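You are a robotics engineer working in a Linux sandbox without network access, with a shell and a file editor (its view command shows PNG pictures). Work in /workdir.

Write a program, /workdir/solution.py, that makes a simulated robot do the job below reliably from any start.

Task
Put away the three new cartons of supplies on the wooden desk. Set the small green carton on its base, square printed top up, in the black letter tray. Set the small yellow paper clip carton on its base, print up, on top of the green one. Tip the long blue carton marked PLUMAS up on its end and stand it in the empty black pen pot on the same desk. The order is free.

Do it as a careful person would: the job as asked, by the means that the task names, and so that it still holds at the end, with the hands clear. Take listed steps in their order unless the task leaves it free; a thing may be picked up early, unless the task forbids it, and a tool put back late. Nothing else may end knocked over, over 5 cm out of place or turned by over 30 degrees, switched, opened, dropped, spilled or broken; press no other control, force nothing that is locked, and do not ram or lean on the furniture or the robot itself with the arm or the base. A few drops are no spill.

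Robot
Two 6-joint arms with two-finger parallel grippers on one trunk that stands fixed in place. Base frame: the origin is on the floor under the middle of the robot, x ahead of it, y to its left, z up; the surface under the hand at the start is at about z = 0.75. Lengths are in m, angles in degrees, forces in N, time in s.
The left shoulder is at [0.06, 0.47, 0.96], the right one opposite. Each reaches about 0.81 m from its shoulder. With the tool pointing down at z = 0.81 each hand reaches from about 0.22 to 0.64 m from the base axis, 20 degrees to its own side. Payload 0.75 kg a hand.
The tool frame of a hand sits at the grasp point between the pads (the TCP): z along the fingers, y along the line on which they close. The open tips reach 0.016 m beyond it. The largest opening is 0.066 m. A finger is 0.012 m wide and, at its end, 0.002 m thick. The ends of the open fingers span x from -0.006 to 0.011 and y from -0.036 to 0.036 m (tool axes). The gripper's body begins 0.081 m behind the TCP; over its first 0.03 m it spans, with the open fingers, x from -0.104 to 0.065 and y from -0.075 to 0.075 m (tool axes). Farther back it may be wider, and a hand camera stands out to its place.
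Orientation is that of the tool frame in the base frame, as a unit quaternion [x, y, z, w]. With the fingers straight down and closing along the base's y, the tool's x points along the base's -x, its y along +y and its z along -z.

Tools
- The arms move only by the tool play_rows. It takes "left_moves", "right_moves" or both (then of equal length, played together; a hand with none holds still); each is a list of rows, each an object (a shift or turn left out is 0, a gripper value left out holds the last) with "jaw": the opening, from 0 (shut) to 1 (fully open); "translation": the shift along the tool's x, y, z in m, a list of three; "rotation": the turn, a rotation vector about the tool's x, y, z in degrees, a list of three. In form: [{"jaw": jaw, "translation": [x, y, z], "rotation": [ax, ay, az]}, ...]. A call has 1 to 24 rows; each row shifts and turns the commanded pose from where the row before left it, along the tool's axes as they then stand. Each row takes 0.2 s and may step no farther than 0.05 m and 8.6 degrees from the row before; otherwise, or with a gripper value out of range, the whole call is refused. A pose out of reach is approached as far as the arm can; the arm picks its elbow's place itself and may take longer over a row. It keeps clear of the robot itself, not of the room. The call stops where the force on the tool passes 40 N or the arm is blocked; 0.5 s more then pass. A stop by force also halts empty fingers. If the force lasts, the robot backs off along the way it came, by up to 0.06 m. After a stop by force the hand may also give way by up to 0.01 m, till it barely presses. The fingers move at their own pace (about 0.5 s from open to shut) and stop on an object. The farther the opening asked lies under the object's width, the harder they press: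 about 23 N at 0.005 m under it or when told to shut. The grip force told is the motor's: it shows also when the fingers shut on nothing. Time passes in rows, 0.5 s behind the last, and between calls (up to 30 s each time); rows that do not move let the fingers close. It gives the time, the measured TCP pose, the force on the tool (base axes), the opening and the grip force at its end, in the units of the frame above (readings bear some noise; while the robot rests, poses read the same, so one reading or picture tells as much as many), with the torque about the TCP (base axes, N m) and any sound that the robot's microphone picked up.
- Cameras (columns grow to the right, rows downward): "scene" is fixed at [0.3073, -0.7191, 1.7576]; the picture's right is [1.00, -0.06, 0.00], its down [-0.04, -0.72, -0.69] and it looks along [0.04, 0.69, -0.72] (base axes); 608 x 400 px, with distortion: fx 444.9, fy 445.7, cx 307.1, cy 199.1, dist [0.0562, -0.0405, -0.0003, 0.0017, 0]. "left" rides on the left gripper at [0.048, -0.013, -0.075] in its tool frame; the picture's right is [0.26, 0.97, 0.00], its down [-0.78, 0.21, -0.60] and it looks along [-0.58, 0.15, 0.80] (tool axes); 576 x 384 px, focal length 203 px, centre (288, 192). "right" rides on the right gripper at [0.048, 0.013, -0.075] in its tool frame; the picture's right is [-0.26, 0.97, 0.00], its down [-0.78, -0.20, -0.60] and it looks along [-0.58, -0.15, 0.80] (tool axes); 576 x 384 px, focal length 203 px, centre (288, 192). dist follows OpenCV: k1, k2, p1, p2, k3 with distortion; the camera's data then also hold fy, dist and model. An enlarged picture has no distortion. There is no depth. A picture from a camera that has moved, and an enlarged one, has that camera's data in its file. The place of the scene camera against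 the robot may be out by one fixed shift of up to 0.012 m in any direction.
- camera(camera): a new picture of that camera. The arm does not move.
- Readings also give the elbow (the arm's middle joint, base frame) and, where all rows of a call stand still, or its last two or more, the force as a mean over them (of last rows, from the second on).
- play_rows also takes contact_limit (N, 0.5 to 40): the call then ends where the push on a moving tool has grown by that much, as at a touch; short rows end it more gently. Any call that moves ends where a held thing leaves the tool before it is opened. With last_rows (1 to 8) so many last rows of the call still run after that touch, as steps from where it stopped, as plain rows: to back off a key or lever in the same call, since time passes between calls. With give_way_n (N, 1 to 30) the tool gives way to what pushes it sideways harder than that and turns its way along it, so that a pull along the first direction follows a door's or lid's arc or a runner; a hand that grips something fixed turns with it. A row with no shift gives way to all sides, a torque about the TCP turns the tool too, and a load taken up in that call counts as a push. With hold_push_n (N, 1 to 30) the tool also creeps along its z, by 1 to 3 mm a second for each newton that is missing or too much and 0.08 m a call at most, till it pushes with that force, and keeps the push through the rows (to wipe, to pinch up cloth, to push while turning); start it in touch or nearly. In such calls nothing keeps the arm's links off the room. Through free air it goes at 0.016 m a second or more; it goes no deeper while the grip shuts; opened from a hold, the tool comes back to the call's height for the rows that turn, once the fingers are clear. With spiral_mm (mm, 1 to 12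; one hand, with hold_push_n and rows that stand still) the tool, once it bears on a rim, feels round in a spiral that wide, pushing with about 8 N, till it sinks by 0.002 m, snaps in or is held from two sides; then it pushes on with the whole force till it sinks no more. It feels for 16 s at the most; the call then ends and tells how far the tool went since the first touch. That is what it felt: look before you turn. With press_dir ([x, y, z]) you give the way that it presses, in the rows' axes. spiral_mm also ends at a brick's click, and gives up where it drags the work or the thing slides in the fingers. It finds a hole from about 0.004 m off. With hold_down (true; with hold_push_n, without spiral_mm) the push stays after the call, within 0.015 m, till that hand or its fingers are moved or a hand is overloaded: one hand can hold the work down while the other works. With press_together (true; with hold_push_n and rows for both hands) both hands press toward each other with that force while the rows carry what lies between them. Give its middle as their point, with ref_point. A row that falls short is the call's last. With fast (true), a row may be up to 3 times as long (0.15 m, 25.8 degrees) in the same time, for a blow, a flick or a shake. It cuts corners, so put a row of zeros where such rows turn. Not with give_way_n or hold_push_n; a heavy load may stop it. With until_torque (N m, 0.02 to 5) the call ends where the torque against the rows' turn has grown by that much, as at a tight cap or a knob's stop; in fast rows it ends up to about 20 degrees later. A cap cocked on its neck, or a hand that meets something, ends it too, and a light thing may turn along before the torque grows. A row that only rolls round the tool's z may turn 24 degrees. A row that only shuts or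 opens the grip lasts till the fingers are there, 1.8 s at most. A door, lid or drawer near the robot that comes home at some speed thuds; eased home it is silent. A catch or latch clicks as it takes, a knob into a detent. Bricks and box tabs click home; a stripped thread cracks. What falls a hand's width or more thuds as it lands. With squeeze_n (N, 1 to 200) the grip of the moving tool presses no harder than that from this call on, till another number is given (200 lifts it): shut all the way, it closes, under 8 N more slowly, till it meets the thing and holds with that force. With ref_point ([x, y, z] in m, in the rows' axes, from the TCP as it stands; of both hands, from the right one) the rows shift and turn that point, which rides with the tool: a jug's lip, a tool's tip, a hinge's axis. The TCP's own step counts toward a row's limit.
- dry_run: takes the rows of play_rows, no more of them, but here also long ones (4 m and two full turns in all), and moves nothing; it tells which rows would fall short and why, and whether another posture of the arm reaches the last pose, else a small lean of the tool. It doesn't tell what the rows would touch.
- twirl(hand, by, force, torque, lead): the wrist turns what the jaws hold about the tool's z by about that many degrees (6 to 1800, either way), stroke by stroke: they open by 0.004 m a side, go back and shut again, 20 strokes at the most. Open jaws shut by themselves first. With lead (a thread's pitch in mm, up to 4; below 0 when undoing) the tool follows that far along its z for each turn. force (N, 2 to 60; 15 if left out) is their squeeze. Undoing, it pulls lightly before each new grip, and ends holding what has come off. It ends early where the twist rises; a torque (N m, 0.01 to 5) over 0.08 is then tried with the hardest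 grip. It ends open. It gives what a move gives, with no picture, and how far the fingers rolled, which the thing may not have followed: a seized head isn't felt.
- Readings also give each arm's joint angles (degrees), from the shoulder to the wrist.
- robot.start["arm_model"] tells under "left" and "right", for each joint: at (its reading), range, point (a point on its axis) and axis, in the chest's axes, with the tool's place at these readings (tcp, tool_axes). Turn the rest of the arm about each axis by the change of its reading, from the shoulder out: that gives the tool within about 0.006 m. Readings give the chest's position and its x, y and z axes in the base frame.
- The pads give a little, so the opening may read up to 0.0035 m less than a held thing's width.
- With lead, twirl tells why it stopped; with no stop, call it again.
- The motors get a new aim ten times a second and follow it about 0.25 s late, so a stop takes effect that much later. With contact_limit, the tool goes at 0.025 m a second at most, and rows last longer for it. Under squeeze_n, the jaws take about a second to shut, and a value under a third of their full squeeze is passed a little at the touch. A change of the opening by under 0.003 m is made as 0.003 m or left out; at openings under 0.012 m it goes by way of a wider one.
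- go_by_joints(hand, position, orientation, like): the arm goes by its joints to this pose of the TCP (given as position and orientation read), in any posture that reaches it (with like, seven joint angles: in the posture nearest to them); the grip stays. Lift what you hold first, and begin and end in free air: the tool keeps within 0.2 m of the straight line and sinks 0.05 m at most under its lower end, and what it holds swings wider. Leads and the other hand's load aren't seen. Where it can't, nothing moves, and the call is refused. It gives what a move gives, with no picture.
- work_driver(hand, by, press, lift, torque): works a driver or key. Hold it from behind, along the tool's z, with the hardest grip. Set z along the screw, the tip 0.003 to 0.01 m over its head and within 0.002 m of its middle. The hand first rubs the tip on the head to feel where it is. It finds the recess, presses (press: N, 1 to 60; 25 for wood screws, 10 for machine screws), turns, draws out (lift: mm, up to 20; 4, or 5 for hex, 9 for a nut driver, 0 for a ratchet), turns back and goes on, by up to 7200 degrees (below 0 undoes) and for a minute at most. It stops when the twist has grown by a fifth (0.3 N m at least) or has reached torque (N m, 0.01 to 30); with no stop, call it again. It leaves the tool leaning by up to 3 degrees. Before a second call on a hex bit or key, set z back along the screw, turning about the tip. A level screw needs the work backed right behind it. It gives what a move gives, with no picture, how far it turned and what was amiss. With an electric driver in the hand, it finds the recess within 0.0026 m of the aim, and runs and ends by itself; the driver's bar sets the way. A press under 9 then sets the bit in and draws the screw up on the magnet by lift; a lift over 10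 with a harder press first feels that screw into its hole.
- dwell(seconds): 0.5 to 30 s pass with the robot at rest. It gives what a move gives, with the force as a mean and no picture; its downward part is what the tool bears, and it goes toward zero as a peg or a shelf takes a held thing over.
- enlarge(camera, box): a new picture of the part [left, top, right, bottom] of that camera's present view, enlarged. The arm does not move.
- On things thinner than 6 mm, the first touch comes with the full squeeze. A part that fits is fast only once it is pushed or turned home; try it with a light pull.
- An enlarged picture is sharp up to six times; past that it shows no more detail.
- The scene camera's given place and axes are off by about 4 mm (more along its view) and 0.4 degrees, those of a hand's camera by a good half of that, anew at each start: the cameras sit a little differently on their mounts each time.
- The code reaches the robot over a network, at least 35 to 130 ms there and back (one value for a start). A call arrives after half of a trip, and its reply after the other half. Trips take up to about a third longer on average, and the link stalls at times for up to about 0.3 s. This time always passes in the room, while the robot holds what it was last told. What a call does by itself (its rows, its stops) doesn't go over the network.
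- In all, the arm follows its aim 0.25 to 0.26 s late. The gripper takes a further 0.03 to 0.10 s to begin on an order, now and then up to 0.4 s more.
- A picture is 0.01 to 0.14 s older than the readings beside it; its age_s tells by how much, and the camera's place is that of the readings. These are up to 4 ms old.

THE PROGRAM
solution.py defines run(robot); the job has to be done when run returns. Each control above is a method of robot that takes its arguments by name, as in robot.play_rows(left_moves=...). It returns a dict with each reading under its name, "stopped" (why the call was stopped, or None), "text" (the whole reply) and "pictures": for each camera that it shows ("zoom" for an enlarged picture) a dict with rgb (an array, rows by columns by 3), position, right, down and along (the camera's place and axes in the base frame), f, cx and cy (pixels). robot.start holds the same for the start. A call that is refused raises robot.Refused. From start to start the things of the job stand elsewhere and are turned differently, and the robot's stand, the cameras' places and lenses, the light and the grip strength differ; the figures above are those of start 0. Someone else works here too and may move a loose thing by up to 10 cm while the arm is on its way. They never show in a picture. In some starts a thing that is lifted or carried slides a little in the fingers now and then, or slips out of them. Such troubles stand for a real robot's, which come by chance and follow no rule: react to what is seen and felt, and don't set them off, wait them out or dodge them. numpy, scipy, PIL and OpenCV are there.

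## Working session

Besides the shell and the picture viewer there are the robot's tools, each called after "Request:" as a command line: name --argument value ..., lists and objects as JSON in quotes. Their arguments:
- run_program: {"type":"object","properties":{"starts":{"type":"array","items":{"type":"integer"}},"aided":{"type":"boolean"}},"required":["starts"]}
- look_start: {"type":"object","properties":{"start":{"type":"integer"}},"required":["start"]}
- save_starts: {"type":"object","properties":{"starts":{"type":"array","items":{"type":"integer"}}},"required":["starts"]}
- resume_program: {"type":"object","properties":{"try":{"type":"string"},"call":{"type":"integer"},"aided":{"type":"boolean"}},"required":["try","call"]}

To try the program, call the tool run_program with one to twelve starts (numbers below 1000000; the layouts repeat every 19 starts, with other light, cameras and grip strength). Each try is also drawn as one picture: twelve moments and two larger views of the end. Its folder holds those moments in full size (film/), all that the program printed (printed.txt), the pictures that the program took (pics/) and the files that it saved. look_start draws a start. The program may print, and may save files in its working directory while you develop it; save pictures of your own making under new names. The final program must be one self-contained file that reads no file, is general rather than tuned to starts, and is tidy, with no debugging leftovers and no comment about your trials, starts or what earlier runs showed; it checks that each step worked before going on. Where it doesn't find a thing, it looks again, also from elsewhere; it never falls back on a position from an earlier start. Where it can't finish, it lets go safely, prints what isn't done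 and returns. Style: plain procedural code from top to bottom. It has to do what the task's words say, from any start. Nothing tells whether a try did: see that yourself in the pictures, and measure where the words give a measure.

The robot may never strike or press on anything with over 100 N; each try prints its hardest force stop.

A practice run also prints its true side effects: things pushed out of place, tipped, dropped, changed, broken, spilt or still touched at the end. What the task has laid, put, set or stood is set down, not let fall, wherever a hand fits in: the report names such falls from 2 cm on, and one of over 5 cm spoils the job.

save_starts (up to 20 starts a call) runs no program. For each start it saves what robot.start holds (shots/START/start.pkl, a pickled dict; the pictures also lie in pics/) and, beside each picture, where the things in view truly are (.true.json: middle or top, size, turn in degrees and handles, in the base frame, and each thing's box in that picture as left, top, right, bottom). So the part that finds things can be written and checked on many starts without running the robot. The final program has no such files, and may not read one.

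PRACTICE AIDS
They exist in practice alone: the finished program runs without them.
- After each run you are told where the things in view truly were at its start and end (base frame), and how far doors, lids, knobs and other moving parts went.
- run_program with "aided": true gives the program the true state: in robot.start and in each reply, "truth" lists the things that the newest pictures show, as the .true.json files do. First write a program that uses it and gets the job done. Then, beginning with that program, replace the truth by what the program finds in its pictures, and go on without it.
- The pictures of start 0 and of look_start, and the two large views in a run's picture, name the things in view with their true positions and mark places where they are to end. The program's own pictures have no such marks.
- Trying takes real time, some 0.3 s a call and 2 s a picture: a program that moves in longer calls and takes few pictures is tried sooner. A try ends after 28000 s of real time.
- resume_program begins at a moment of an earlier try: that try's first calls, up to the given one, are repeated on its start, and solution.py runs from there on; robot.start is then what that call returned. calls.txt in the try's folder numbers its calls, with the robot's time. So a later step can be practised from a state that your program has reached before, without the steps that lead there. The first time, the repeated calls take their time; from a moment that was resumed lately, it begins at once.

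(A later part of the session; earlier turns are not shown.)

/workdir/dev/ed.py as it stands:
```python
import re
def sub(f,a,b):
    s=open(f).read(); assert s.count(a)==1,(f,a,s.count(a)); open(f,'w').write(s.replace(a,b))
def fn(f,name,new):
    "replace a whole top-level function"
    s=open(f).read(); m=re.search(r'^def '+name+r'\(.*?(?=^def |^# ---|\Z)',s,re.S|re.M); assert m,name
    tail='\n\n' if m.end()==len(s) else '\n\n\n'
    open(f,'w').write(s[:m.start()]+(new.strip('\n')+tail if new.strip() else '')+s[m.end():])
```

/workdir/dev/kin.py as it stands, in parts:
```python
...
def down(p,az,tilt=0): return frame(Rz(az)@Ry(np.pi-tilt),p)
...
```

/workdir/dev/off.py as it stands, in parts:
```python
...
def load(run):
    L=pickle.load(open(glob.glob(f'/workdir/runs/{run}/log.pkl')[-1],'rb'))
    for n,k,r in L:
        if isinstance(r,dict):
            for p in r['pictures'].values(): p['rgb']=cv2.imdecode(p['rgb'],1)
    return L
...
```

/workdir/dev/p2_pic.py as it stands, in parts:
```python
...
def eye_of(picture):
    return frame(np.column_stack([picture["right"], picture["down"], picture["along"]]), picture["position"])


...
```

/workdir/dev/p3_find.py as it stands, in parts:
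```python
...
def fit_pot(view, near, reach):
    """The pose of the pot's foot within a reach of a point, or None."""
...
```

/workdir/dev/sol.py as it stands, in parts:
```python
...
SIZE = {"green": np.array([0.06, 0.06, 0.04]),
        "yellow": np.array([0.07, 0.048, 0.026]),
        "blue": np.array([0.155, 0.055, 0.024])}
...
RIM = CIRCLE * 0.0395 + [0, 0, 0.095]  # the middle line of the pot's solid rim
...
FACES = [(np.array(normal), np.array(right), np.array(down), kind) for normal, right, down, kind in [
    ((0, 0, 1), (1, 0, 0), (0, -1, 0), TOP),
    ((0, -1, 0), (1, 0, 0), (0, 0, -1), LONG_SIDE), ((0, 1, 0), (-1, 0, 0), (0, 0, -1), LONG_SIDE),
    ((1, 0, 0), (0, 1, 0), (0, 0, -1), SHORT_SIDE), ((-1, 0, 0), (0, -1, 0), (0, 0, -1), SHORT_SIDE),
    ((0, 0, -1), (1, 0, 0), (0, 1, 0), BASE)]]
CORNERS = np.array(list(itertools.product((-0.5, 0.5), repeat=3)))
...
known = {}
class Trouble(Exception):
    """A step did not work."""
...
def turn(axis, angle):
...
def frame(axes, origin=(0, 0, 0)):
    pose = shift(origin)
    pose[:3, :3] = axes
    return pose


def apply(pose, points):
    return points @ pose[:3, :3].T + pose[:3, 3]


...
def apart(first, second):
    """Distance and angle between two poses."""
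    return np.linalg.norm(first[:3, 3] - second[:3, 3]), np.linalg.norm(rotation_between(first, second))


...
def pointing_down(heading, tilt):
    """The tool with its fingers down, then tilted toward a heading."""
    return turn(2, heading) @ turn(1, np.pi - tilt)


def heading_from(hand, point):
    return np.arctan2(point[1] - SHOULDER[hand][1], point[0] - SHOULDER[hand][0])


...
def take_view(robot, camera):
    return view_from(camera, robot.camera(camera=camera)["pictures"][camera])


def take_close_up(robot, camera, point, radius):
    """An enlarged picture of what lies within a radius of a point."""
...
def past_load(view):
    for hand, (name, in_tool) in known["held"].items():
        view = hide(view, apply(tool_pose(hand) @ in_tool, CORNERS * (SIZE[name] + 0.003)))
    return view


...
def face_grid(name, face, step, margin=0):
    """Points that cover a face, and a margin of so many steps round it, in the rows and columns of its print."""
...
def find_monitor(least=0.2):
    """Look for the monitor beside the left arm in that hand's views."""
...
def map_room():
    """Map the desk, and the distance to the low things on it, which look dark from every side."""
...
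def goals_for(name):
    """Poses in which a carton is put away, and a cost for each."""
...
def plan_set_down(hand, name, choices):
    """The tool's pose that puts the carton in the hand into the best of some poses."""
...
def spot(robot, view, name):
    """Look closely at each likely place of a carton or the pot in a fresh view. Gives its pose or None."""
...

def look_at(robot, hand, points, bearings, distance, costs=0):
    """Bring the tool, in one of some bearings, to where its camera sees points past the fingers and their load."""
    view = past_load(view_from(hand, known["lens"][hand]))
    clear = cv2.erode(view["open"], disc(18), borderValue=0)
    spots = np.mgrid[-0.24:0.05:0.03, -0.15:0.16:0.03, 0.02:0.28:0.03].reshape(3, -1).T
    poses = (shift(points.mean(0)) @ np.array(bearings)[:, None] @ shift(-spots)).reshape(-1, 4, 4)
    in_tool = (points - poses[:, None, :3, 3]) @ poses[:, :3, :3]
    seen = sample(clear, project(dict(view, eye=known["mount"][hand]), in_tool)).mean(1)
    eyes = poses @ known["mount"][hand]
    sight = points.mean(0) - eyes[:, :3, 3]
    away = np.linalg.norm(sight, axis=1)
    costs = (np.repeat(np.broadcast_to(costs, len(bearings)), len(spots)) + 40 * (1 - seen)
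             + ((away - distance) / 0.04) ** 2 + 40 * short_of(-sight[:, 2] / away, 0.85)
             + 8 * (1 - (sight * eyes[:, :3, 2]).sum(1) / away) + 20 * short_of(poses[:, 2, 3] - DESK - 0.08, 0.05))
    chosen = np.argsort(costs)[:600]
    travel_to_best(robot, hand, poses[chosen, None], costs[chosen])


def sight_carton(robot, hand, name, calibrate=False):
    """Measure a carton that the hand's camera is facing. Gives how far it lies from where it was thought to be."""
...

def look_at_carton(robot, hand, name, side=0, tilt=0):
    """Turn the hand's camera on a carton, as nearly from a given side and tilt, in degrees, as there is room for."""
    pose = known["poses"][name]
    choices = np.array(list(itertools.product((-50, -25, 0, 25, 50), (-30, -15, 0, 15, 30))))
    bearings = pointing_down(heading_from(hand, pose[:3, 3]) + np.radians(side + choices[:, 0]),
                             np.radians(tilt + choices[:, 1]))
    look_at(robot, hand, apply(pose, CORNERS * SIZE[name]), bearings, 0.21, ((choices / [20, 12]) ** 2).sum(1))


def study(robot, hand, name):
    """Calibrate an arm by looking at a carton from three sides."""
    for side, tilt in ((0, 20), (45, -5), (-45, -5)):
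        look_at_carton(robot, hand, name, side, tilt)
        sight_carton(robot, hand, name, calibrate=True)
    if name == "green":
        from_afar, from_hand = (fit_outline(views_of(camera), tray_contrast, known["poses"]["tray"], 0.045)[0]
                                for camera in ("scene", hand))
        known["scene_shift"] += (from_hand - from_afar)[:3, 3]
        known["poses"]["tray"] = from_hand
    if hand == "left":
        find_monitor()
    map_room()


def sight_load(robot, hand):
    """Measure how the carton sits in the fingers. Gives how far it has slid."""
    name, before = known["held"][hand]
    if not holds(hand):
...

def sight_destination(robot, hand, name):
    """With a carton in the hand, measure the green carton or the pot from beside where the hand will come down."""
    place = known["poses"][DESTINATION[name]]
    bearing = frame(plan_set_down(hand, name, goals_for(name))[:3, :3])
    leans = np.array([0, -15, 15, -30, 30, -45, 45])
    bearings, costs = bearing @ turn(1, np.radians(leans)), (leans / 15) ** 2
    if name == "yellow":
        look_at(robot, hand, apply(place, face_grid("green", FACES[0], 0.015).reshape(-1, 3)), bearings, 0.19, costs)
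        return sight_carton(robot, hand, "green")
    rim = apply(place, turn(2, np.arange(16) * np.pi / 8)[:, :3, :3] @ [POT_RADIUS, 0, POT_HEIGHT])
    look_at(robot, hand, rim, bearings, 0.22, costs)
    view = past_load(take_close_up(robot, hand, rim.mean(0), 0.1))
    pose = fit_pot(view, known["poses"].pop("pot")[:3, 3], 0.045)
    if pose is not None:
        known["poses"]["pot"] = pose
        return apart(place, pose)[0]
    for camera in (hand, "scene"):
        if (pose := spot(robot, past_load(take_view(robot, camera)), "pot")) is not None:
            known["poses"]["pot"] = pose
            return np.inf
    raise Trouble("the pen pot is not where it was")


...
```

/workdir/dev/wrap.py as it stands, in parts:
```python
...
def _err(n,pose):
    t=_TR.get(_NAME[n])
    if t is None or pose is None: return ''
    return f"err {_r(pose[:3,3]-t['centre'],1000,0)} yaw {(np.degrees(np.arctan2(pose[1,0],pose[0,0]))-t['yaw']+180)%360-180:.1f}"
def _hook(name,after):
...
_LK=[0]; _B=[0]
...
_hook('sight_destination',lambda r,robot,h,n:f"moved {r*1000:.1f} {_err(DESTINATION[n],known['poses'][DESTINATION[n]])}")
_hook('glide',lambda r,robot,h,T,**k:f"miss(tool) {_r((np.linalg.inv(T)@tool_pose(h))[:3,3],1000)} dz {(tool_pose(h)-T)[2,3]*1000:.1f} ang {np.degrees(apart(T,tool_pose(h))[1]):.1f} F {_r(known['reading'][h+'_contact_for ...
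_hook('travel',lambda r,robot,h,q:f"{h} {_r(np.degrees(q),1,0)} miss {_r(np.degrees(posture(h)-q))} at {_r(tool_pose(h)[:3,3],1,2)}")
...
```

Request:
run_program --starts '[100,101,102,103,104,105,106,107,108,109,110,111]'

```text
start 100: the program ran to its end; ended at 215 s after 134 calls; force stops 0; side effects: none; picture: runs/017_start100/film.png
truly, at the start (base frame, m): eyelet box middle [0.33, -0.126, 0.77], turned -95.0 degrees; letter tray middle [0.67, -0.274, 0.782], turned 64.0 degrees; paper clip box middle [0.4, -0.366, 0.763], turned -57.0 degrees; pen box middle [0.551, 0.415, 0.762], turned -11.0 degrees; pen pot middle [0.697, 0.353, 0.799], turned -176.0 degrees; notepad middle [0.335, 0.154, 0.754], turned -5.0 degrees; desk phone zero key middle [0.549, 0.146, 0.788], slid to -0.0 (shut 0.0, open 0.002); desk phone nine key middle [0.566, 0.125, 0.794], slid to -0.0 (shut 0.0, open 0.002); handset middle [0.592, 0.241, 0.816], turned -95.0 degrees
truly, at the end (base frame, m): eyelet box middle [0.609, -0.235, 0.774], turned -25.0 degrees; letter tray middle [0.67, -0.274, 0.783], turned 64.0 degrees; paper clip box middle [0.612, -0.235, 0.807], turned -115.0 degrees; pen box middle [0.699, 0.353, 0.831], turned 28.0 degrees; pen pot middle [0.697, 0.353, 0.799], turned -176.0 degrees; computer mouse middle [0.283, 0.5, 0.769], turned -93.0 degrees
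truly, parts that move: desk phone zero key slides from 0 (shut) to 2 (open) mm: -0 at the start, -0 to -0 on the way, -0 at the end; desk phone nine key slides from 0 (shut) to 2 (open) mm: -0 at the start, -0 to -0 on the way, -0 at the end; print computer print key slides from 0 (shut) to 3 (open) mm: -0 at the start, -0 to -0 on the way, -0 at the end

start 101: the program ran to its end; ended at 224 s after 138 calls; force stops 0; side effects: none; picture: runs/017_start101/film.png
truly, at the start (base frame, m): eyelet box middle [0.26, -0.245, 0.77], turned 136.0 degrees; letter tray middle [0.685, -0.287, 0.782], turned 137.0 degrees; paper clip box middle [0.352, -0.286, 0.763], turned 82.0 degrees; pen box middle [0.562, 0.331, 0.762], turned 156.0 degrees; pen pot middle [0.738, 0.349, 0.799], turned 134.0 degrees; notepad middle [0.339, 0.144, 0.754], turned -10.0 degrees; desk phone zero key middle [0.551, 0.116, 0.788], slid to -0.0 (shut 0.0, open 0.002); desk phone nine key middle [0.566, 0.093, 0.794], slid to -0.0 (shut 0.0, open 0.002); handset middle [0.603, 0.207, 0.816], turned -100.0 degrees; desk phone middle [0.599, 0.143, 0.793], turned -100.0 degrees
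truly, at the end (base frame, m): eyelet box middle [0.626, -0.335, 0.774], turned 47.0 degrees; letter tray middle [0.685, -0.287, 0.783], turned 137.0 degrees; paper clip box middle [0.628, -0.335, 0.807], turned 47.0 degrees; pen box middle [0.74, 0.347, 0.831], turned 159.0 degrees; pen pot middle [0.738, 0.349, 0.799], turned 134.0 degrees; computer mouse middle [0.32, 0.494, 0.769], turned -98.0 degrees
truly, parts that move: desk phone zero key slides from 0 (shut) to 2 (open) mm: -0 at the start, -0 to -0 on the way, -0 at the end; desk phone nine key slides from 0 (shut) to 2 (open) mm: -0 at the start, -0 to -0 on the way, -0 at the end

start 102: the program ran to its end; ended at 285 s after 187 calls; force stops 0; side effects: none; picture: runs/017_start102/film.png
truly, at the start (base frame, m): eyelet box middle [0.337, -0.124, 0.77], turned -157.0 degrees; letter tray middle [0.656, -0.307, 0.782], turned -121.0 degrees; paper clip box middle [0.36, -0.215, 0.763], turned 72.0 degrees; pen box middle [0.39, 0.39, 0.762], turned 159.0 degrees; pen pot middle [0.769, 0.37, 0.799], turned 9.0 degrees; notepad middle [0.35, 0.149, 0.754], turned -6.0 degrees; desk phone zero key middle [0.564, 0.136, 0.788], slid to -0.0 (shut 0.0, open 0.002); desk phone nine key middle [0.581, 0.115, 0.794], slid to -0.0 (shut 0.0, open 0.002); handset middle [0.61, 0.231, 0.816], turned -96.0 degrees; desk phone middle [0.61, 0.167, 0.793], turned -96.0 degrees; computer mouse middle [0.306, 0.497, 0.769], turned -94.0 degrees
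truly, at the end (base frame, m): eyelet box middle [0.666, -0.308, 0.774], turned -92.0 degrees; letter tray middle [0.656, -0.307, 0.783], turned -121.0 degrees; paper clip box middle [0.666, -0.31, 0.807], turned 178.0 degrees; pen box middle [0.77, 0.372, 0.831], turned 40.0 degrees; pen pot middle [0.769, 0.37, 0.799], turned 9.0 degrees; computer mouse middle [0.306, 0.497, 0.769], turned -94.0 degrees
truly, parts that move: desk phone zero key slides from 0 (shut) to 2 (open) mm: -0 at the start, -0 to -0 on the way, -0 at the end; desk phone nine key slides from 0 (shut) to 2 (open) mm: -0 at the start, -0 to -0 on the way, -0 at the end; middle desk pedestal drawer slides from 0 (shut) to 405 (open) mm: 0 at the start, 0 to 0 on the way, 0 at the end; print computer print key slides from 0 (shut) to 3 (open) mm: -0 at the start, -0 to -0 on the way, -0 at the end
Trouble: the pen pot is not where it was.

start 103: the program ran to its end; ended at 232 s after 143 calls; force stops 0; side effects: none; picture: runs/017_start103/film.png
truly, at the start (base frame, m): eyelet box middle [0.457, 0.053, 0.77], turned 58.0 degrees; letter tray middle [0.678, 0.267, 0.782], turned -143.0 degrees; paper clip box middle [0.353, -0.071, 0.763], turned 169.0 degrees; pen box middle [0.176, 0.718, 0.762], turned 13.0 degrees; pen pot middle [0.336, 0.833, 0.799], turned -165.0 degrees; notepad middle [0.185, 0.356, 0.754], turned 29.0 degrees; handset middle [0.351, 0.571, 0.816], turned -61.0 degrees; desk phone zero key middle [0.368, 0.468, 0.788], slid to -0.0 (shut 0.0, open 0.002); desk phone nine key middle [0.394, 0.46, 0.794], slid to -0.0 (shut 0.0, open 0.002); desk phone middle [0.388, 0.519, 0.793], turned -61.0 degrees; computer mouse middle [-0.05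, 0.614, 0.769], turned -57.0 degrees
truly, at the end (base frame, m): eyelet box middle [0.648, 0.281, 0.774], turned 142.0 degrees; letter tray middle [0.678, 0.267, 0.783], turned -143.0 degrees; paper clip box middle [0.651, 0.284, 0.807], turned 144.0 degrees; pen box middle [0.334, 0.837, 0.831], turned 122.0 degrees; pen pot middle [0.336, 0.833, 0.799], turned -165.0 degrees; handset middle [0.351, 0.571, 0.816], turned -61.0 degrees; desk phone middle [0.388, 0.519, 0.793], turned -61.0 degrees; notepad middle [0.185, 0.356, 0.754], turned 29.0 degrees
truly, parts that move: desk phone zero key slides from 0 (shut) to 2 (open) mm: -0 at the start, -0 to -0 on the way, -0 at the end; desk phone nine key slides from 0 (shut) to 2 (open) mm: -0 at the start, -0 to -0 on the way, -0 at the end; top desk pedestal drawer slides from 0 (shut) to 405 (open) mm: 0 at the start, 0 to 0 on the way, 0 at the end; middle desk pedestal drawer slides from 0 (shut) to 405 (open) mm: 0 at the start, 0 to 0 on the way, 0 at the end

start 104: the program ran to its end; ended at 233 s after 138 calls; force stops 0; side effects: none; picture: runs/017_start104/film.png
truly, at the start (base frame, m): eyelet box middle [0.318, -0.256, 0.77], turned 31.0 degrees; letter tray middle [0.618, -0.28, 0.782], turned -109.0 degrees; paper clip box middle [0.235, -0.363, 0.763], turned -54.0 degrees; pen box middle [0.593, 0.299, 0.762], turned -65.0 degrees; pen pot middle [0.803, 0.371, 0.799], turned -16.0 degrees; notepad middle [0.34, 0.09, 0.754], turned -10.0 degrees; desk phone zero key middle [0.552, 0.064, 0.788], slid to -0.0 (shut 0.0, open 0.002); desk phone nine key middle [0.568, 0.041, 0.794], slid to -0.0 (shut 0.0, open 0.002); handset middle [0.604, 0.155, 0.816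], turned -99.0 degrees; desk phone middle [0.6, 0.092, 0.793], turned -100.0 degrees
truly, at the end (base frame, m): eyelet box middle [0.629, -0.278, 0.774], turned 86.0 degrees; letter tray middle [0.618, -0.28, 0.783], turned -109.0 degrees; paper clip box middle [0.627, -0.278, 0.807], turned -108.0 degrees; pen box middle [0.804, 0.372, 0.831], turned -166.0 degrees; pen pot middle [0.803, 0.371, 0.799], turned -16.0 degrees
truly, parts that move: desk phone zero key slides from 0 (shut) to 2 (open) mm: -0 at the start, -0 to -0 on the way, -0 at the end; desk phone nine key slides from 0 (shut) to 2 (open) mm: -0 at the start, -0 to -0 on the way, -0 at the end

start 105: the program ran to its end; ended at 236 s after 138 calls; force stops 0; side effects: none; picture: runs/017_start105/film.png
truly, at the start (base frame, m): eyelet box middle [0.247, -0.293, 0.77], turned 53.0 degrees; letter tray middle [0.647, -0.466, 0.782], turned -75.0 degrees; paper clip box middle [0.353, -0.433, 0.763], turned 108.0 degrees; pen box middle [0.586, 0.285, 0.762], turned 113.0 degrees; pen pot middle [0.758, 0.243, 0.799], turned 105.0 degrees; notepad middle [0.412, 0.005, 0.754], turned -14.0 degrees; desk phone zero key middle [0.622, -0.039, 0.788], slid to -0.0 (shut 0.0, open 0.002); desk phone nine key middle [0.635, -0.063, 0.794], slid to -0.0 (shut 0.0, open 0.002); handset middle [0.681, 0.048, 0.816], turned -104.0 degrees; computer mouse middle [0.419, 0.355, 0.769], turned -102.0 degrees; desk phone middle [0.671, -0.015, 0.793], turned -104.0 degrees
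truly, at the end (base frame, m): eyelet box middle [0.651, -0.461, 0.774], turned -46.0 degrees; letter tray middle [0.647, -0.466, 0.783], turned -75.0 degrees; paper clip box middle [0.654, -0.46, 0.807], turned 135.0 degrees; pen box middle [0.764, 0.241, 0.831], turned -75.0 degrees; pen pot middle [0.759, 0.243, 0.799], turned 105.0 degrees; print computer middle [0.515, 0.719, 0.931], turned -94.0 degrees; computer mouse middle [0.419, 0.355, 0.769], turned -102.0 degrees
truly, parts that move: desk phone zero key slides from 0 (shut) to 2 (open) mm: -0 at the start, -0 to -0 on the way, -0 at the end; desk phone nine key slides from 0 (shut) to 2 (open) mm: -0 at the start, -0 to -0 on the way, -0 at the end; print computer print key slides from 0 (shut) to 3 (open) mm: -0 at the start, -0 to -0 on the way, -0 at the end

start 106: the program ran to its end; ended at 233 s after 140 calls; force stops 0; side effects: none; picture: runs/017_start106/film.png
truly, at the start (base frame, m): eyelet box middle [0.382, -0.238, 0.77], turned 78.0 degrees; letter tray middle [0.678, -0.341, 0.782], turned 66.0 degrees; paper clip box middle [0.355, -0.45, 0.763], turned -130.0 degrees; pen box middle [0.456, 0.355, 0.762], turned 104.0 degrees; pen pot middle [0.664, 0.354, 0.799], turned -19.0 degrees; notepad middle [0.355, 0.018, 0.754], turned -7.0 degrees; desk phone zero key middle [0.568, 0.0, 0.788], slid to -0.0 (shut 0.0, open 0.002); desk phone nine key middle [0.585, -0.022, 0.794], slid to -0.0 (shut 0.0, open 0.002); handset middle [0.616, 0.094, 0.816], turned -97.0 degrees; desk phone middle [0.615, 0.03, 0.793], turned -97.0 degrees; computer mouse middle [0.319, 0.366, 0.769], turned -95.0 degrees
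truly, at the end (base frame, m): eyelet box middle [0.617, -0.308, 0.774], turned 34.0 degrees; letter tray middle [0.678, -0.341, 0.783], turned 66.0 degrees; paper clip box middle [0.62, -0.309, 0.807], turned 35.0 degrees; pen box middle [0.667, 0.354, 0.831], turned 124.0 degrees; pen pot middle [0.664, 0.354, 0.799], turned -19.0 degrees; print computer middle [0.467, 0.779, 0.931], turned -87.0 degrees
truly, parts that move: desk phone zero key slides from 0 (shut) to 2 (open) mm: -0 at the start, -0 to -0 on the way, -0 at the end; desk phone nine key slides from 0 (shut) to 2 (open) mm: -0 at the start, -0 to -0 on the way, -0 at the end; print computer print key slides from 0 (shut) to 3 (open) mm: -0 at the start, -0 to -0 on the way, -0 at the end

start 107: the program ran to its end; ended at 245 s after 143 calls; force stops 0; side effects: none; picture: runs/017_start107/film.png
truly, at the start (base frame, m): eyelet box middle [0.299, 0.117, 0.77], turned 129.0 degrees; letter tray middle [0.728, 0.275, 0.782], turned 68.0 degrees; paper clip box middle [0.489, 0.023, 0.763], turned 92.0 degrees; pen box middle [0.073, 0.639, 0.762], turned -71.0 degrees; pen pot middle [0.108, 0.793, 0.799], turned -58.0 degrees; handset middle [0.301, 0.588, 0.816], turned -49.0 degrees; desk phone zero key middle [0.338, 0.49, 0.788], slid to -0.0 (shut 0.0, open 0.002); notepad middle [0.182, 0.343, 0.754], turned 41.0 degrees; desk phone nine key middle [0.366, 0.487, 0.794], slid to -0.0 (shut 0.0, open 0.002); desk phone middle [0.347, 0.544, 0.793], turned -49.0 degrees
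truly, at the end (base frame, m): eyelet box middle [0.672, 0.304, 0.774], turned -36.0 degrees; letter tray middle [0.728, 0.275, 0.783], turned 68.0 degrees; paper clip box middle [0.673, 0.302, 0.807], turned 145.0 degrees; pen box middle [0.106, 0.793, 0.831], turned 139.0 degrees; pen pot middle [0.108, 0.793, 0.799], turned -58.0 degrees; handset middle [0.301, 0.588, 0.816], turned -49.0 degrees; desk phone nine key middle [0.366, 0.487, 0.794], slid to -0.0 (shut 0.0, open 0.002); desk phone middle [0.347, 0.544, 0.793], turned -49.0 degrees; notepad middle [0.182, 0.343, 0.754], turned 41.0 degrees
truly, parts that move: desk phone zero key slides from 0 (shut) to 2 (open) mm: -0 at the start, -0 to -0 on the way, -0 at the end; desk phone nine key slides from 0 (shut) to 2 (open) mm: -0 at the start, -0 to -0 on the way, -0 at the end; top desk pedestal drawer slides from 0 (shut) to 405 (open) mm: 0 at the start, 0 to 0 on the way, 0 at the end; middle desk pedestal drawer slides from 0 (shut) to 405 (open) mm: 0 at the start, 0 to 0 on the way, 0 at the end; print computer print key slides from 0 (shut) to 3 (open) mm: -0 at the start, -0 to -0 on the way, -0 at the end

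start 108: the program ran to its end; ended at 304 s after 193 calls; force stops 0; side effects: none; picture: runs/017_start108/film.png
truly, at the start (base frame, m): eyelet box middle [0.339, -0.178, 0.77], turned 141.0 degrees; letter tray middle [0.678, -0.319, 0.782], turned -4.0 degrees; paper clip box middle [0.443, -0.314, 0.763], turned -81.0 degrees; pen box middle [0.565, 0.349, 0.762], turned 87.0 degrees; pen pot middle [0.769, 0.249, 0.799], turned -125.0 degrees; notepad middle [0.46, 0.06, 0.754], turned -11.0 degrees
truly, at the end (base frame, m): eyelet box middle [0.657, -0.333, 0.774], turned 27.0 degrees; letter tray middle [0.678, -0.319, 0.783], turned -4.0 degrees; paper clip box middle [0.659, -0.33, 0.807], turned -153.0 degrees; pen box middle [0.771, 0.251, 0.831], turned -96.0 degrees; pen pot middle [0.769, 0.249, 0.799], turned -125.0 degrees; computer mouse middle [0.445, 0.41, 0.769], turned -99.0 degrees
truly, parts that move: desk phone zero key slides from 0 (shut) to 2 (open) mm: -0 at the start, -0 to -0 on the way, -0 at the end; desk phone nine key slides from 0 (shut) to 2 (open) mm: -0 at the start, -0 to -0 on the way, -0 at the end; print computer print key slides from 0 (shut) to 3 (open) mm: -0 at the start, -0 to -0 on the way, -0 at the end
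Trouble: the right arm was stopped: stopped in row 8 (right hand): the held thing left the tool; the commanded pose is now the measured one.

start 109: the program ran to its end; ended at 234 s after 139 calls; force stops 0; side effects: none; picture: runs/017_start109/film.png
truly, at the start (base frame, m): eyelet box middle [0.467, -0.359, 0.77], turned 85.0 degrees; letter tray middle [0.731, -0.414, 0.782], turned 89.0 degrees; paper clip box middle [0.328, -0.332, 0.763], turned -34.0 degrees; pen box middle [0.603, 0.371, 0.762], turned 110.0 degrees; pen pot middle [0.742, 0.254, 0.799], turned -164.0 degrees; notepad middle [0.401, 0.022, 0.754], turned -7.0 degrees; desk phone zero key middle [0.614, 0.008, 0.788], slid to -0.0 (shut 0.0, open 0.002); desk phone nine key middle [0.631, -0.014, 0.794], slid to -0.0 (shut 0.0, open 0.002); handset middle [0.661, 0.102, 0.816], turned -96.0 degrees; desk phone middle [0.66, 0.038, 0.793], turned -97.0 degrees; computer mouse middle [0.36, 0.37, 0.769], turned -95.0 degrees
truly, at the end (base frame, m): eyelet box middle [0.658, -0.41, 0.774], turned 165.0 degrees; letter tray middle [0.731, -0.414, 0.783], turned 89.0 degrees; paper clip box middle [0.657, -0.412, 0.807], turned 166.0 degrees; pen box middle [0.747, 0.254, 0.831], turned -123.0 degrees; pen pot middle [0.742, 0.254, 0.799], turned -164.0 degrees; computer mouse middle [0.36, 0.37, 0.769], turned -95.0 degrees
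truly, parts that move: desk phone zero key slides from 0 (shut) to 2 (open) mm: -0 at the start, -0 to -0 on the way, -0 at the end; desk phone nine key slides from 0 (shut) to 2 (open) mm: -0 at the start, -0 to -0 on the way, -0 at the end; print computer print key slides from 0 (shut) to 3 (open) mm: -0 at the start, -0 to -0 on the way, -0 at the end

start 110: the program ran to its end; ended at 239 s after 137 calls; force stops 0; side effects: none; picture: runs/017_start110/film.png
truly, at the start (base frame, m): eyelet box middle [0.265, -0.219, 0.77], turned 114.0 degrees; letter tray middle [0.635, -0.462, 0.782], turned 136.0 degrees; paper clip box middle [0.349, -0.486, 0.763], turned 101.0 degrees; pen box middle [0.573, 0.385, 0.762], turned 13.0 degrees; pen pot middle [0.73, 0.363, 0.799], turned 105.0 degrees; notepad middle [0.358, 0.038, 0.754], turned -13.0 degrees; desk phone nine key middle [0.583, -0.022, 0.794], slid to -0.0 (shut 0.0, open 0.002); desk phone zero key middle [0.569, 0.002, 0.788], slid to -0.0 (shut 0.0, open 0.002); handset middle [0.625, 0.09, 0.816], turned -102.0 degrees
truly, at the end (base frame, m): eyelet box middle [0.652, -0.46, 0.774], turned -74.0 degrees; letter tray middle [0.635, -0.462, 0.783], turned 136.0 degrees; paper clip box middle [0.653, -0.462, 0.807], turned 16.0 degrees; pen box middle [0.731, 0.363, 0.831], turned -65.0 degrees; pen pot middle [0.73, 0.363, 0.799], turned 105.0 degrees; computer mouse middle [0.354, 0.389, 0.769], turned -101.0 degrees; print computer middle [0.48, 0.754, 0.931], turned -93.0 degrees
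truly, parts that move: desk phone nine key slides from 0 (shut) to 2 (open) mm: -0 at the start, -0 to -0 on the way, -0 at the end; desk phone zero key slides from 0 (shut) to 2 (open) mm: -0 at the start, -0 to -0 on the way, -0 at the end; print computer print key slides from 0 (shut) to 3 (open) mm: -0 at the start, -0 to -0 on the way, -0 at the end

start 111: the program ran to its end; ended at 247 s after 156 calls; force stops 0; side effects: none; picture: runs/017_start111/film.png
truly, at the start (base frame, m): eyelet box middle [0.272, -0.145, 0.77], turned -133.0 degrees; letter tray middle [0.64, -0.332, 0.782], turned 101.0 degrees; paper clip box middle [0.374, -0.381, 0.763], turned -30.0 degrees; pen box middle [0.504, 0.423, 0.762], turned -54.0 degrees; pen pot middle [0.763, 0.29, 0.799], turned 133.0 degrees; notepad middle [0.334, 0.094, 0.754], turned -15.0 degrees; desk phone zero key middle [0.543, 0.049, 0.788], slid to -0.0 (shut 0.0, open 0.002); desk phone nine key middle [0.557, 0.025, 0.794], slid to -0.0 (shut 0.0, open 0.002); handset middle [0.603, 0.136, 0.816], turned -105.0 degrees; desk phone middle [0.593, 0.073, 0.793], turned -105.0 degrees; computer mouse middle [0.343, 0.444, 0.769], turned -103.0 degrees
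truly, at the end (base frame, m): eyelet box middle [0.654, -0.328, 0.774], turned 41.0 degrees; letter tray middle [0.64, -0.332, 0.783], turned 101.0 degrees; paper clip box middle [0.654, -0.33, 0.807], turned -138.0 degrees; pen box middle [0.764, 0.292, 0.831], turned 140.0 degrees; pen pot middle [0.763, 0.29, 0.799], turned 133.0 degrees; computer mouse middle [0.343, 0.444, 0.769], turned -103.0 degrees
truly, parts that move: desk phone zero key slides from 0 (shut) to 2 (open) mm: -0 at the start, -0 to -0 on the way, -0 at the end; desk phone nine key slides from 0 (shut) to 2 (open) mm: -0 at the start, -0 to -0 on the way, -0 at the end; print computer print key slides from 0 (shut) to 3 (open) mm: -0 at the start, -0 to -0 on the way, -0 at the end
Trouble: the right arm was stopped: stopped in row 8 (right hand): the held thing left the tool; the commanded pose is now the measured one.
```

View /workdir/runs/017_start102/film.png

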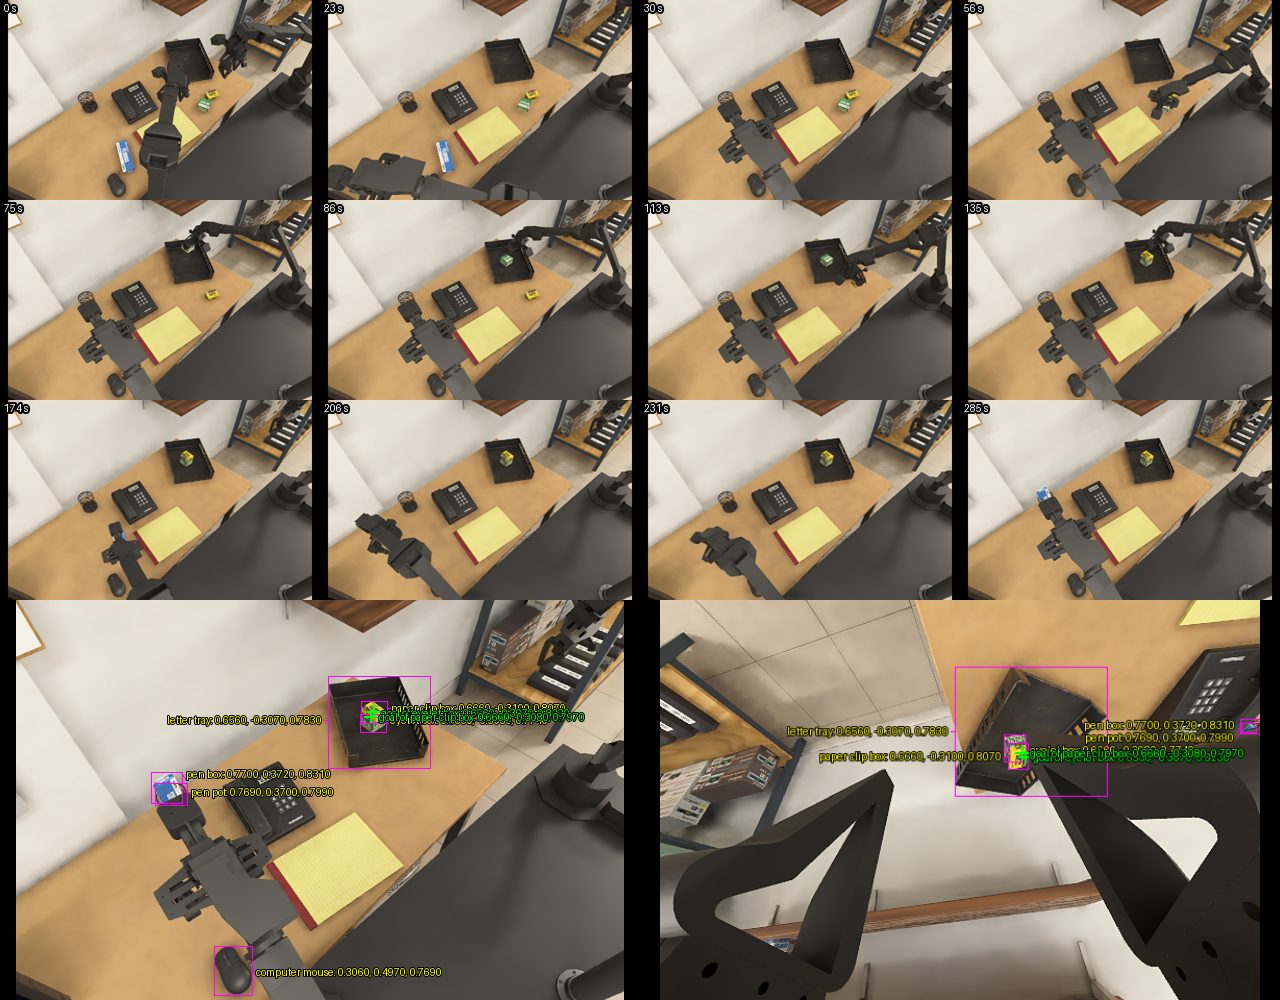

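```bash
cd /workdir/runs; ls 017_start102 017_start102/film; ls 017_start102/pics | grep zoom.png | tr '\n' ' '; echo; sed -n '1,3p' 017_start102/calls.txt | cut -c1-150; grep -n enlarge 017_start102/calls.txt | cut -c1-110; grep -n -i jaw 017_start108/calls.txt | cut -c1-100
```

```text
017_start102:
calls.txt
film
film.png
pics
printed.txt
solution.py

017_start102/film:
00_0s.png
01_23s.png
02_30s.png
03_56s.png
04_75s.png
05_86s.png
06_113s.png
07_135s.png
08_174s.png
09_206s.png
10_231s.png
11_285s.png
024_zoom.png 025_zoom.png 026_zoom.png 027_zoom.png 028_zoom.png 029_zoom.png 030_zoom.png 145_zoom.png 148_zoom.png 149_zoom.png 150_zoom.png 174_zoom.png 175_zoom.png 176_zoom.png 177_zoom.png 194_zoom.png 
1 3.2 s play_rows
2 6.0 s play_rows
3 6.8 s go_by_joints
20:20 31.1 s enlarge
21:21 31.2 s enlarge
22:22 31.3 s enlarge
23:23 31.5 s enlarge
24:24 31.6 s enlarge
25:25 31.7 s enlarge
26:26 31.9 s enlarge
120:120 183.9 s enlarge
123:123 184.5 s enlarge
124:124 184.6 s enlarge
125:125 184.7 s enlarge
146:146 219.9 s enlarge
147:147 220.0 s enlarge
148:148 220.0 s enlarge
149:149 220.2 s enlarge
165:165 242.9 s enlarge
```

```bash
cd /workdir/runs/017_start102/pics; python3 - <<'E'
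import cv2,numpy as np,glob
fs=sorted(glob.glob('02[4-7]_zoom.png')+glob.glob('14[5-8]_*.png')+glob.glob('17[4-6]_zoom.png')+['194_zoom.png'])
ims=[]
for f in fs:
    a=cv2.resize(cv2.imread(f),(330,220),interpolation=cv2.INTER_AREA); cv2.putText(a,f[:-4],(3,16),0,.55,(0,0,255),2); ims.append(a)
cv2.imwrite('/workdir/m.png',np.vstack([np.hstack(ims[i:i+4]) for i in range(0,12,4)]))
E
```

```text
(no output)
```

View /workdir/m.png

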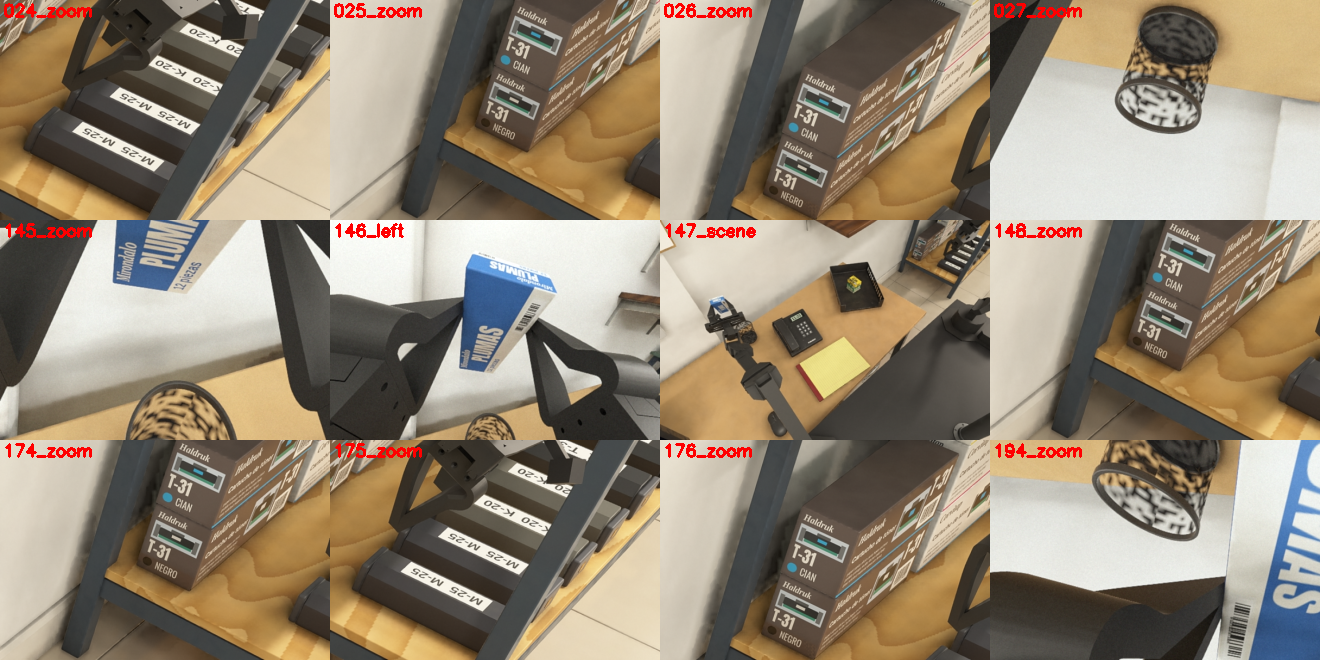

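```bash
cd /workdir/dev; python3 - <<'E'
import json,cv2,numpy as np,sol
p=json.load(open('/workdir/runs/017_start102/pics/027_zoom.json'))
print(list(p))
v=dict(p,rgb=cv2.imread('/workdir/runs/017_start102/pics/027_zoom.png')[...,::-1].copy()); v['eye']=sol.eye_of(p); v['open']=np.ones(v['rgb'].shape[:2],np.uint8)
print(sol.fit_pot(v,[.769,.37],0.1)[:2,3]-[.769,.37])
E
```

```text
['position', 'right', 'down', 'along', 'f', 'cx', 'cy', 'age_s']
[ 0.0535 -0.0071]
```

View /workdir/runs/017_start108/film.png

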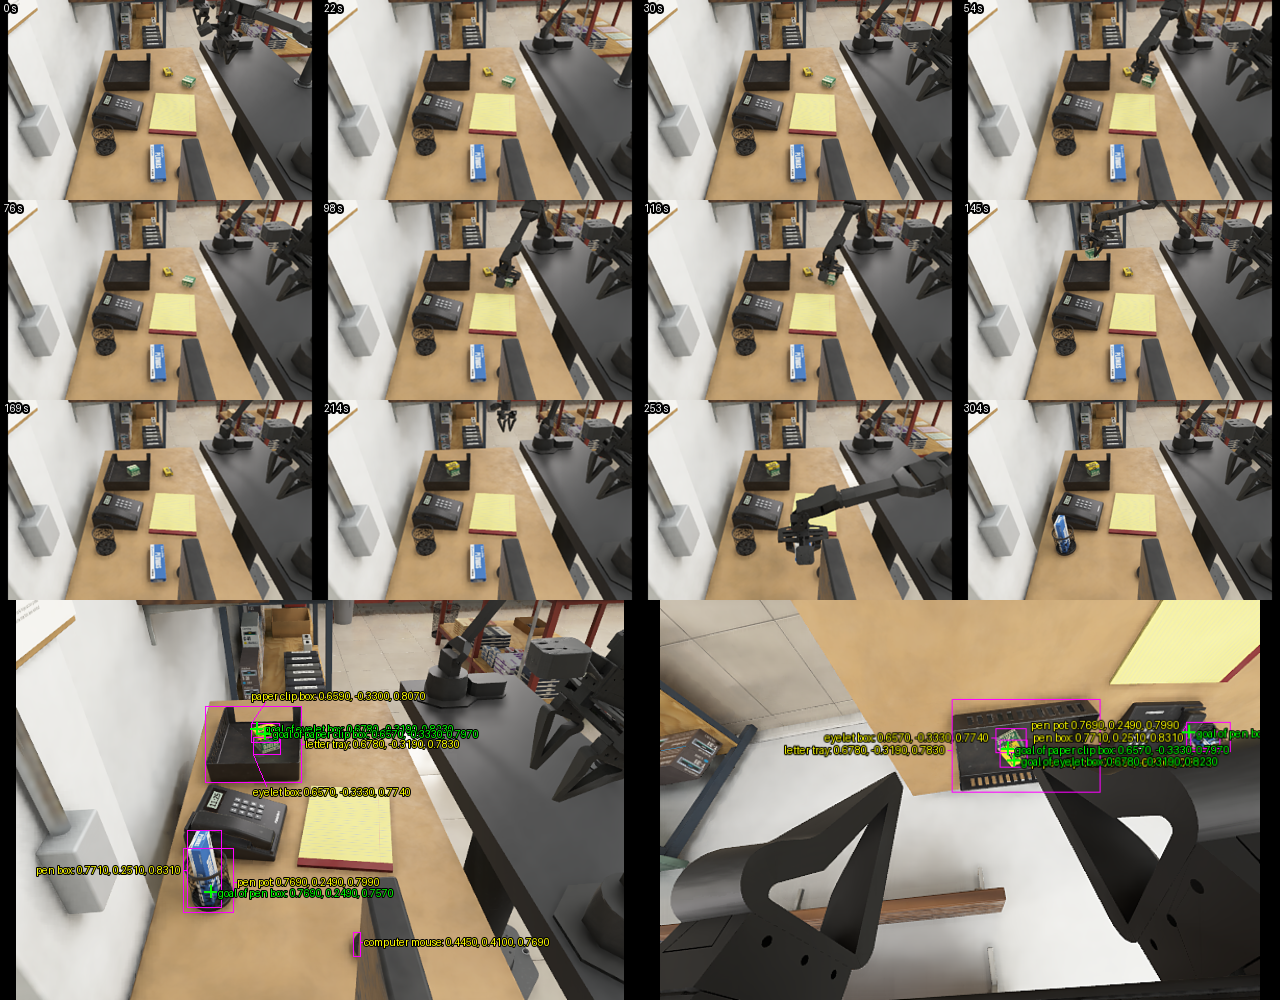

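```bash
cd /workdir/dev; python3 - <<'E'
from ed import *
f='p7_look.py'
sub(f,'def look_at(robot, hand, points, bearings, distance, costs=0):','''def bearings_toward(hand, name, side=0, tilt=0):
    """Bearings of the tool from which to look at a thing, round a side and tilt in degrees, and a cost for each."""
    choices = np.array(list(itertools.product((-50, -25, 0, 25, 50), (-30, -15, 0, 15, 30))))
    headings = heading_from(hand, known["poses"][name][:3, 3]) + np.radians(side + choices[:, 0])
    return pointing_down(headings, np.radians(tilt + choices[:, 1])), ((choices / [20, 12]) ** 2).sum(1)


def look_at(robot, hand, points, distance, bearings, costs):''')
sub(f,'np.array(bearings)[:, None]','bearings[:, None]')
sub(f,'np.repeat(np.broadcast_to(costs, len(bearings)), len(spots))','np.repeat(costs, len(spots))')
fn(f,'look_at_carton','''def look_at_carton(robot, hand, name, side=0, tilt=0):
    corners = apply(known["poses"][name], CORNERS * SIZE[name])
    look_at(robot, hand, corners, 0.21, *bearings_toward(hand, name, side, tilt))


def sight_pot(robot, hand, reach, bearings, costs):
    """Measure the pot, which may be off by some reach. Gives how far it lies from where it was thought to be."""
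    before = known["poses"]["pot"]
    rim = apply(before, RIM[::3])
    look_at(robot, hand, rim, 0.175 + reach, bearings, costs)
    view = past_load(take_close_up(robot, hand, rim.mean(0), 0.055 + reach))
    pose = fit_pot(view, known["poses"].pop("pot")[:3, 3], reach)
    if pose is not None:
        known["poses"]["pot"] = pose
        return apart(before, pose)[0]
    for camera in (hand, "scene"):
        if (pose := spot(robot, past_load(take_view(robot, camera)), "pot")) is not None:
            known["poses"]["pot"] = pose
            return np.inf
    raise Trouble("the pen pot is not where it was")
''')
fn(f,'sight_destination','''def sight_destination(robot, hand, name):
    """With a carton in the hand, measure the green carton or the pot from beside where the hand will come down."""
    bearing = frame(plan_set_down(hand, name, goals_for(name))[:3, :3])
    leans = np.array([0, -15, 15, -30, 30, -45, 45])
    bearings, costs = bearing @ turn(1, np.radians(leans)), (leans / 15) ** 2
    if name == "blue":
        return sight_pot(robot, hand, 0.045, bearings, costs)
    top = apply(known["poses"]["green"], face_grid("green", FACES[0], 0.015).reshape(-1, 3))
    look_at(robot, hand, top, 0.19, bearings, costs)
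    return sight_carton(robot, hand, "green")
''')
sub(f,'''    """Calibrate an arm by looking at a carton from three sides."""''','''    """Calibrate an arm by looking at a carton from three sides, then measure the things round it anew."""''')
sub(f,'''        known["poses"]["tray"] = from_hand
    if hand == "left":
        find_monitor()
    map_room()
''','''        known["poses"]["tray"] = from_hand
    if hand == "left":
        find_monitor()
    map_room()
    if name == "blue":
        sight_pot(robot, hand, 0.09, *bearings_toward(hand, "pot", tilt=5))
        known["views"].append(take_view(robot, hand))
        map_room()
''')
sub('wrap.py',"_hook('glide'","_hook('sight_pot',lambda r,robot,h,reach,*a:f\"moved {r*1000:.1f} lk {_LK[0]} {_err('pot',known['poses']['pot'])}\")\n_hook('glide'")
E
python3 build.py wrap.py; python3 lint.py; awk 'length>120' sol.py | wc -l
```

```text
unused run
attempt UNDEFINED ['arguments', 'trouble']
1807 lines
0
```

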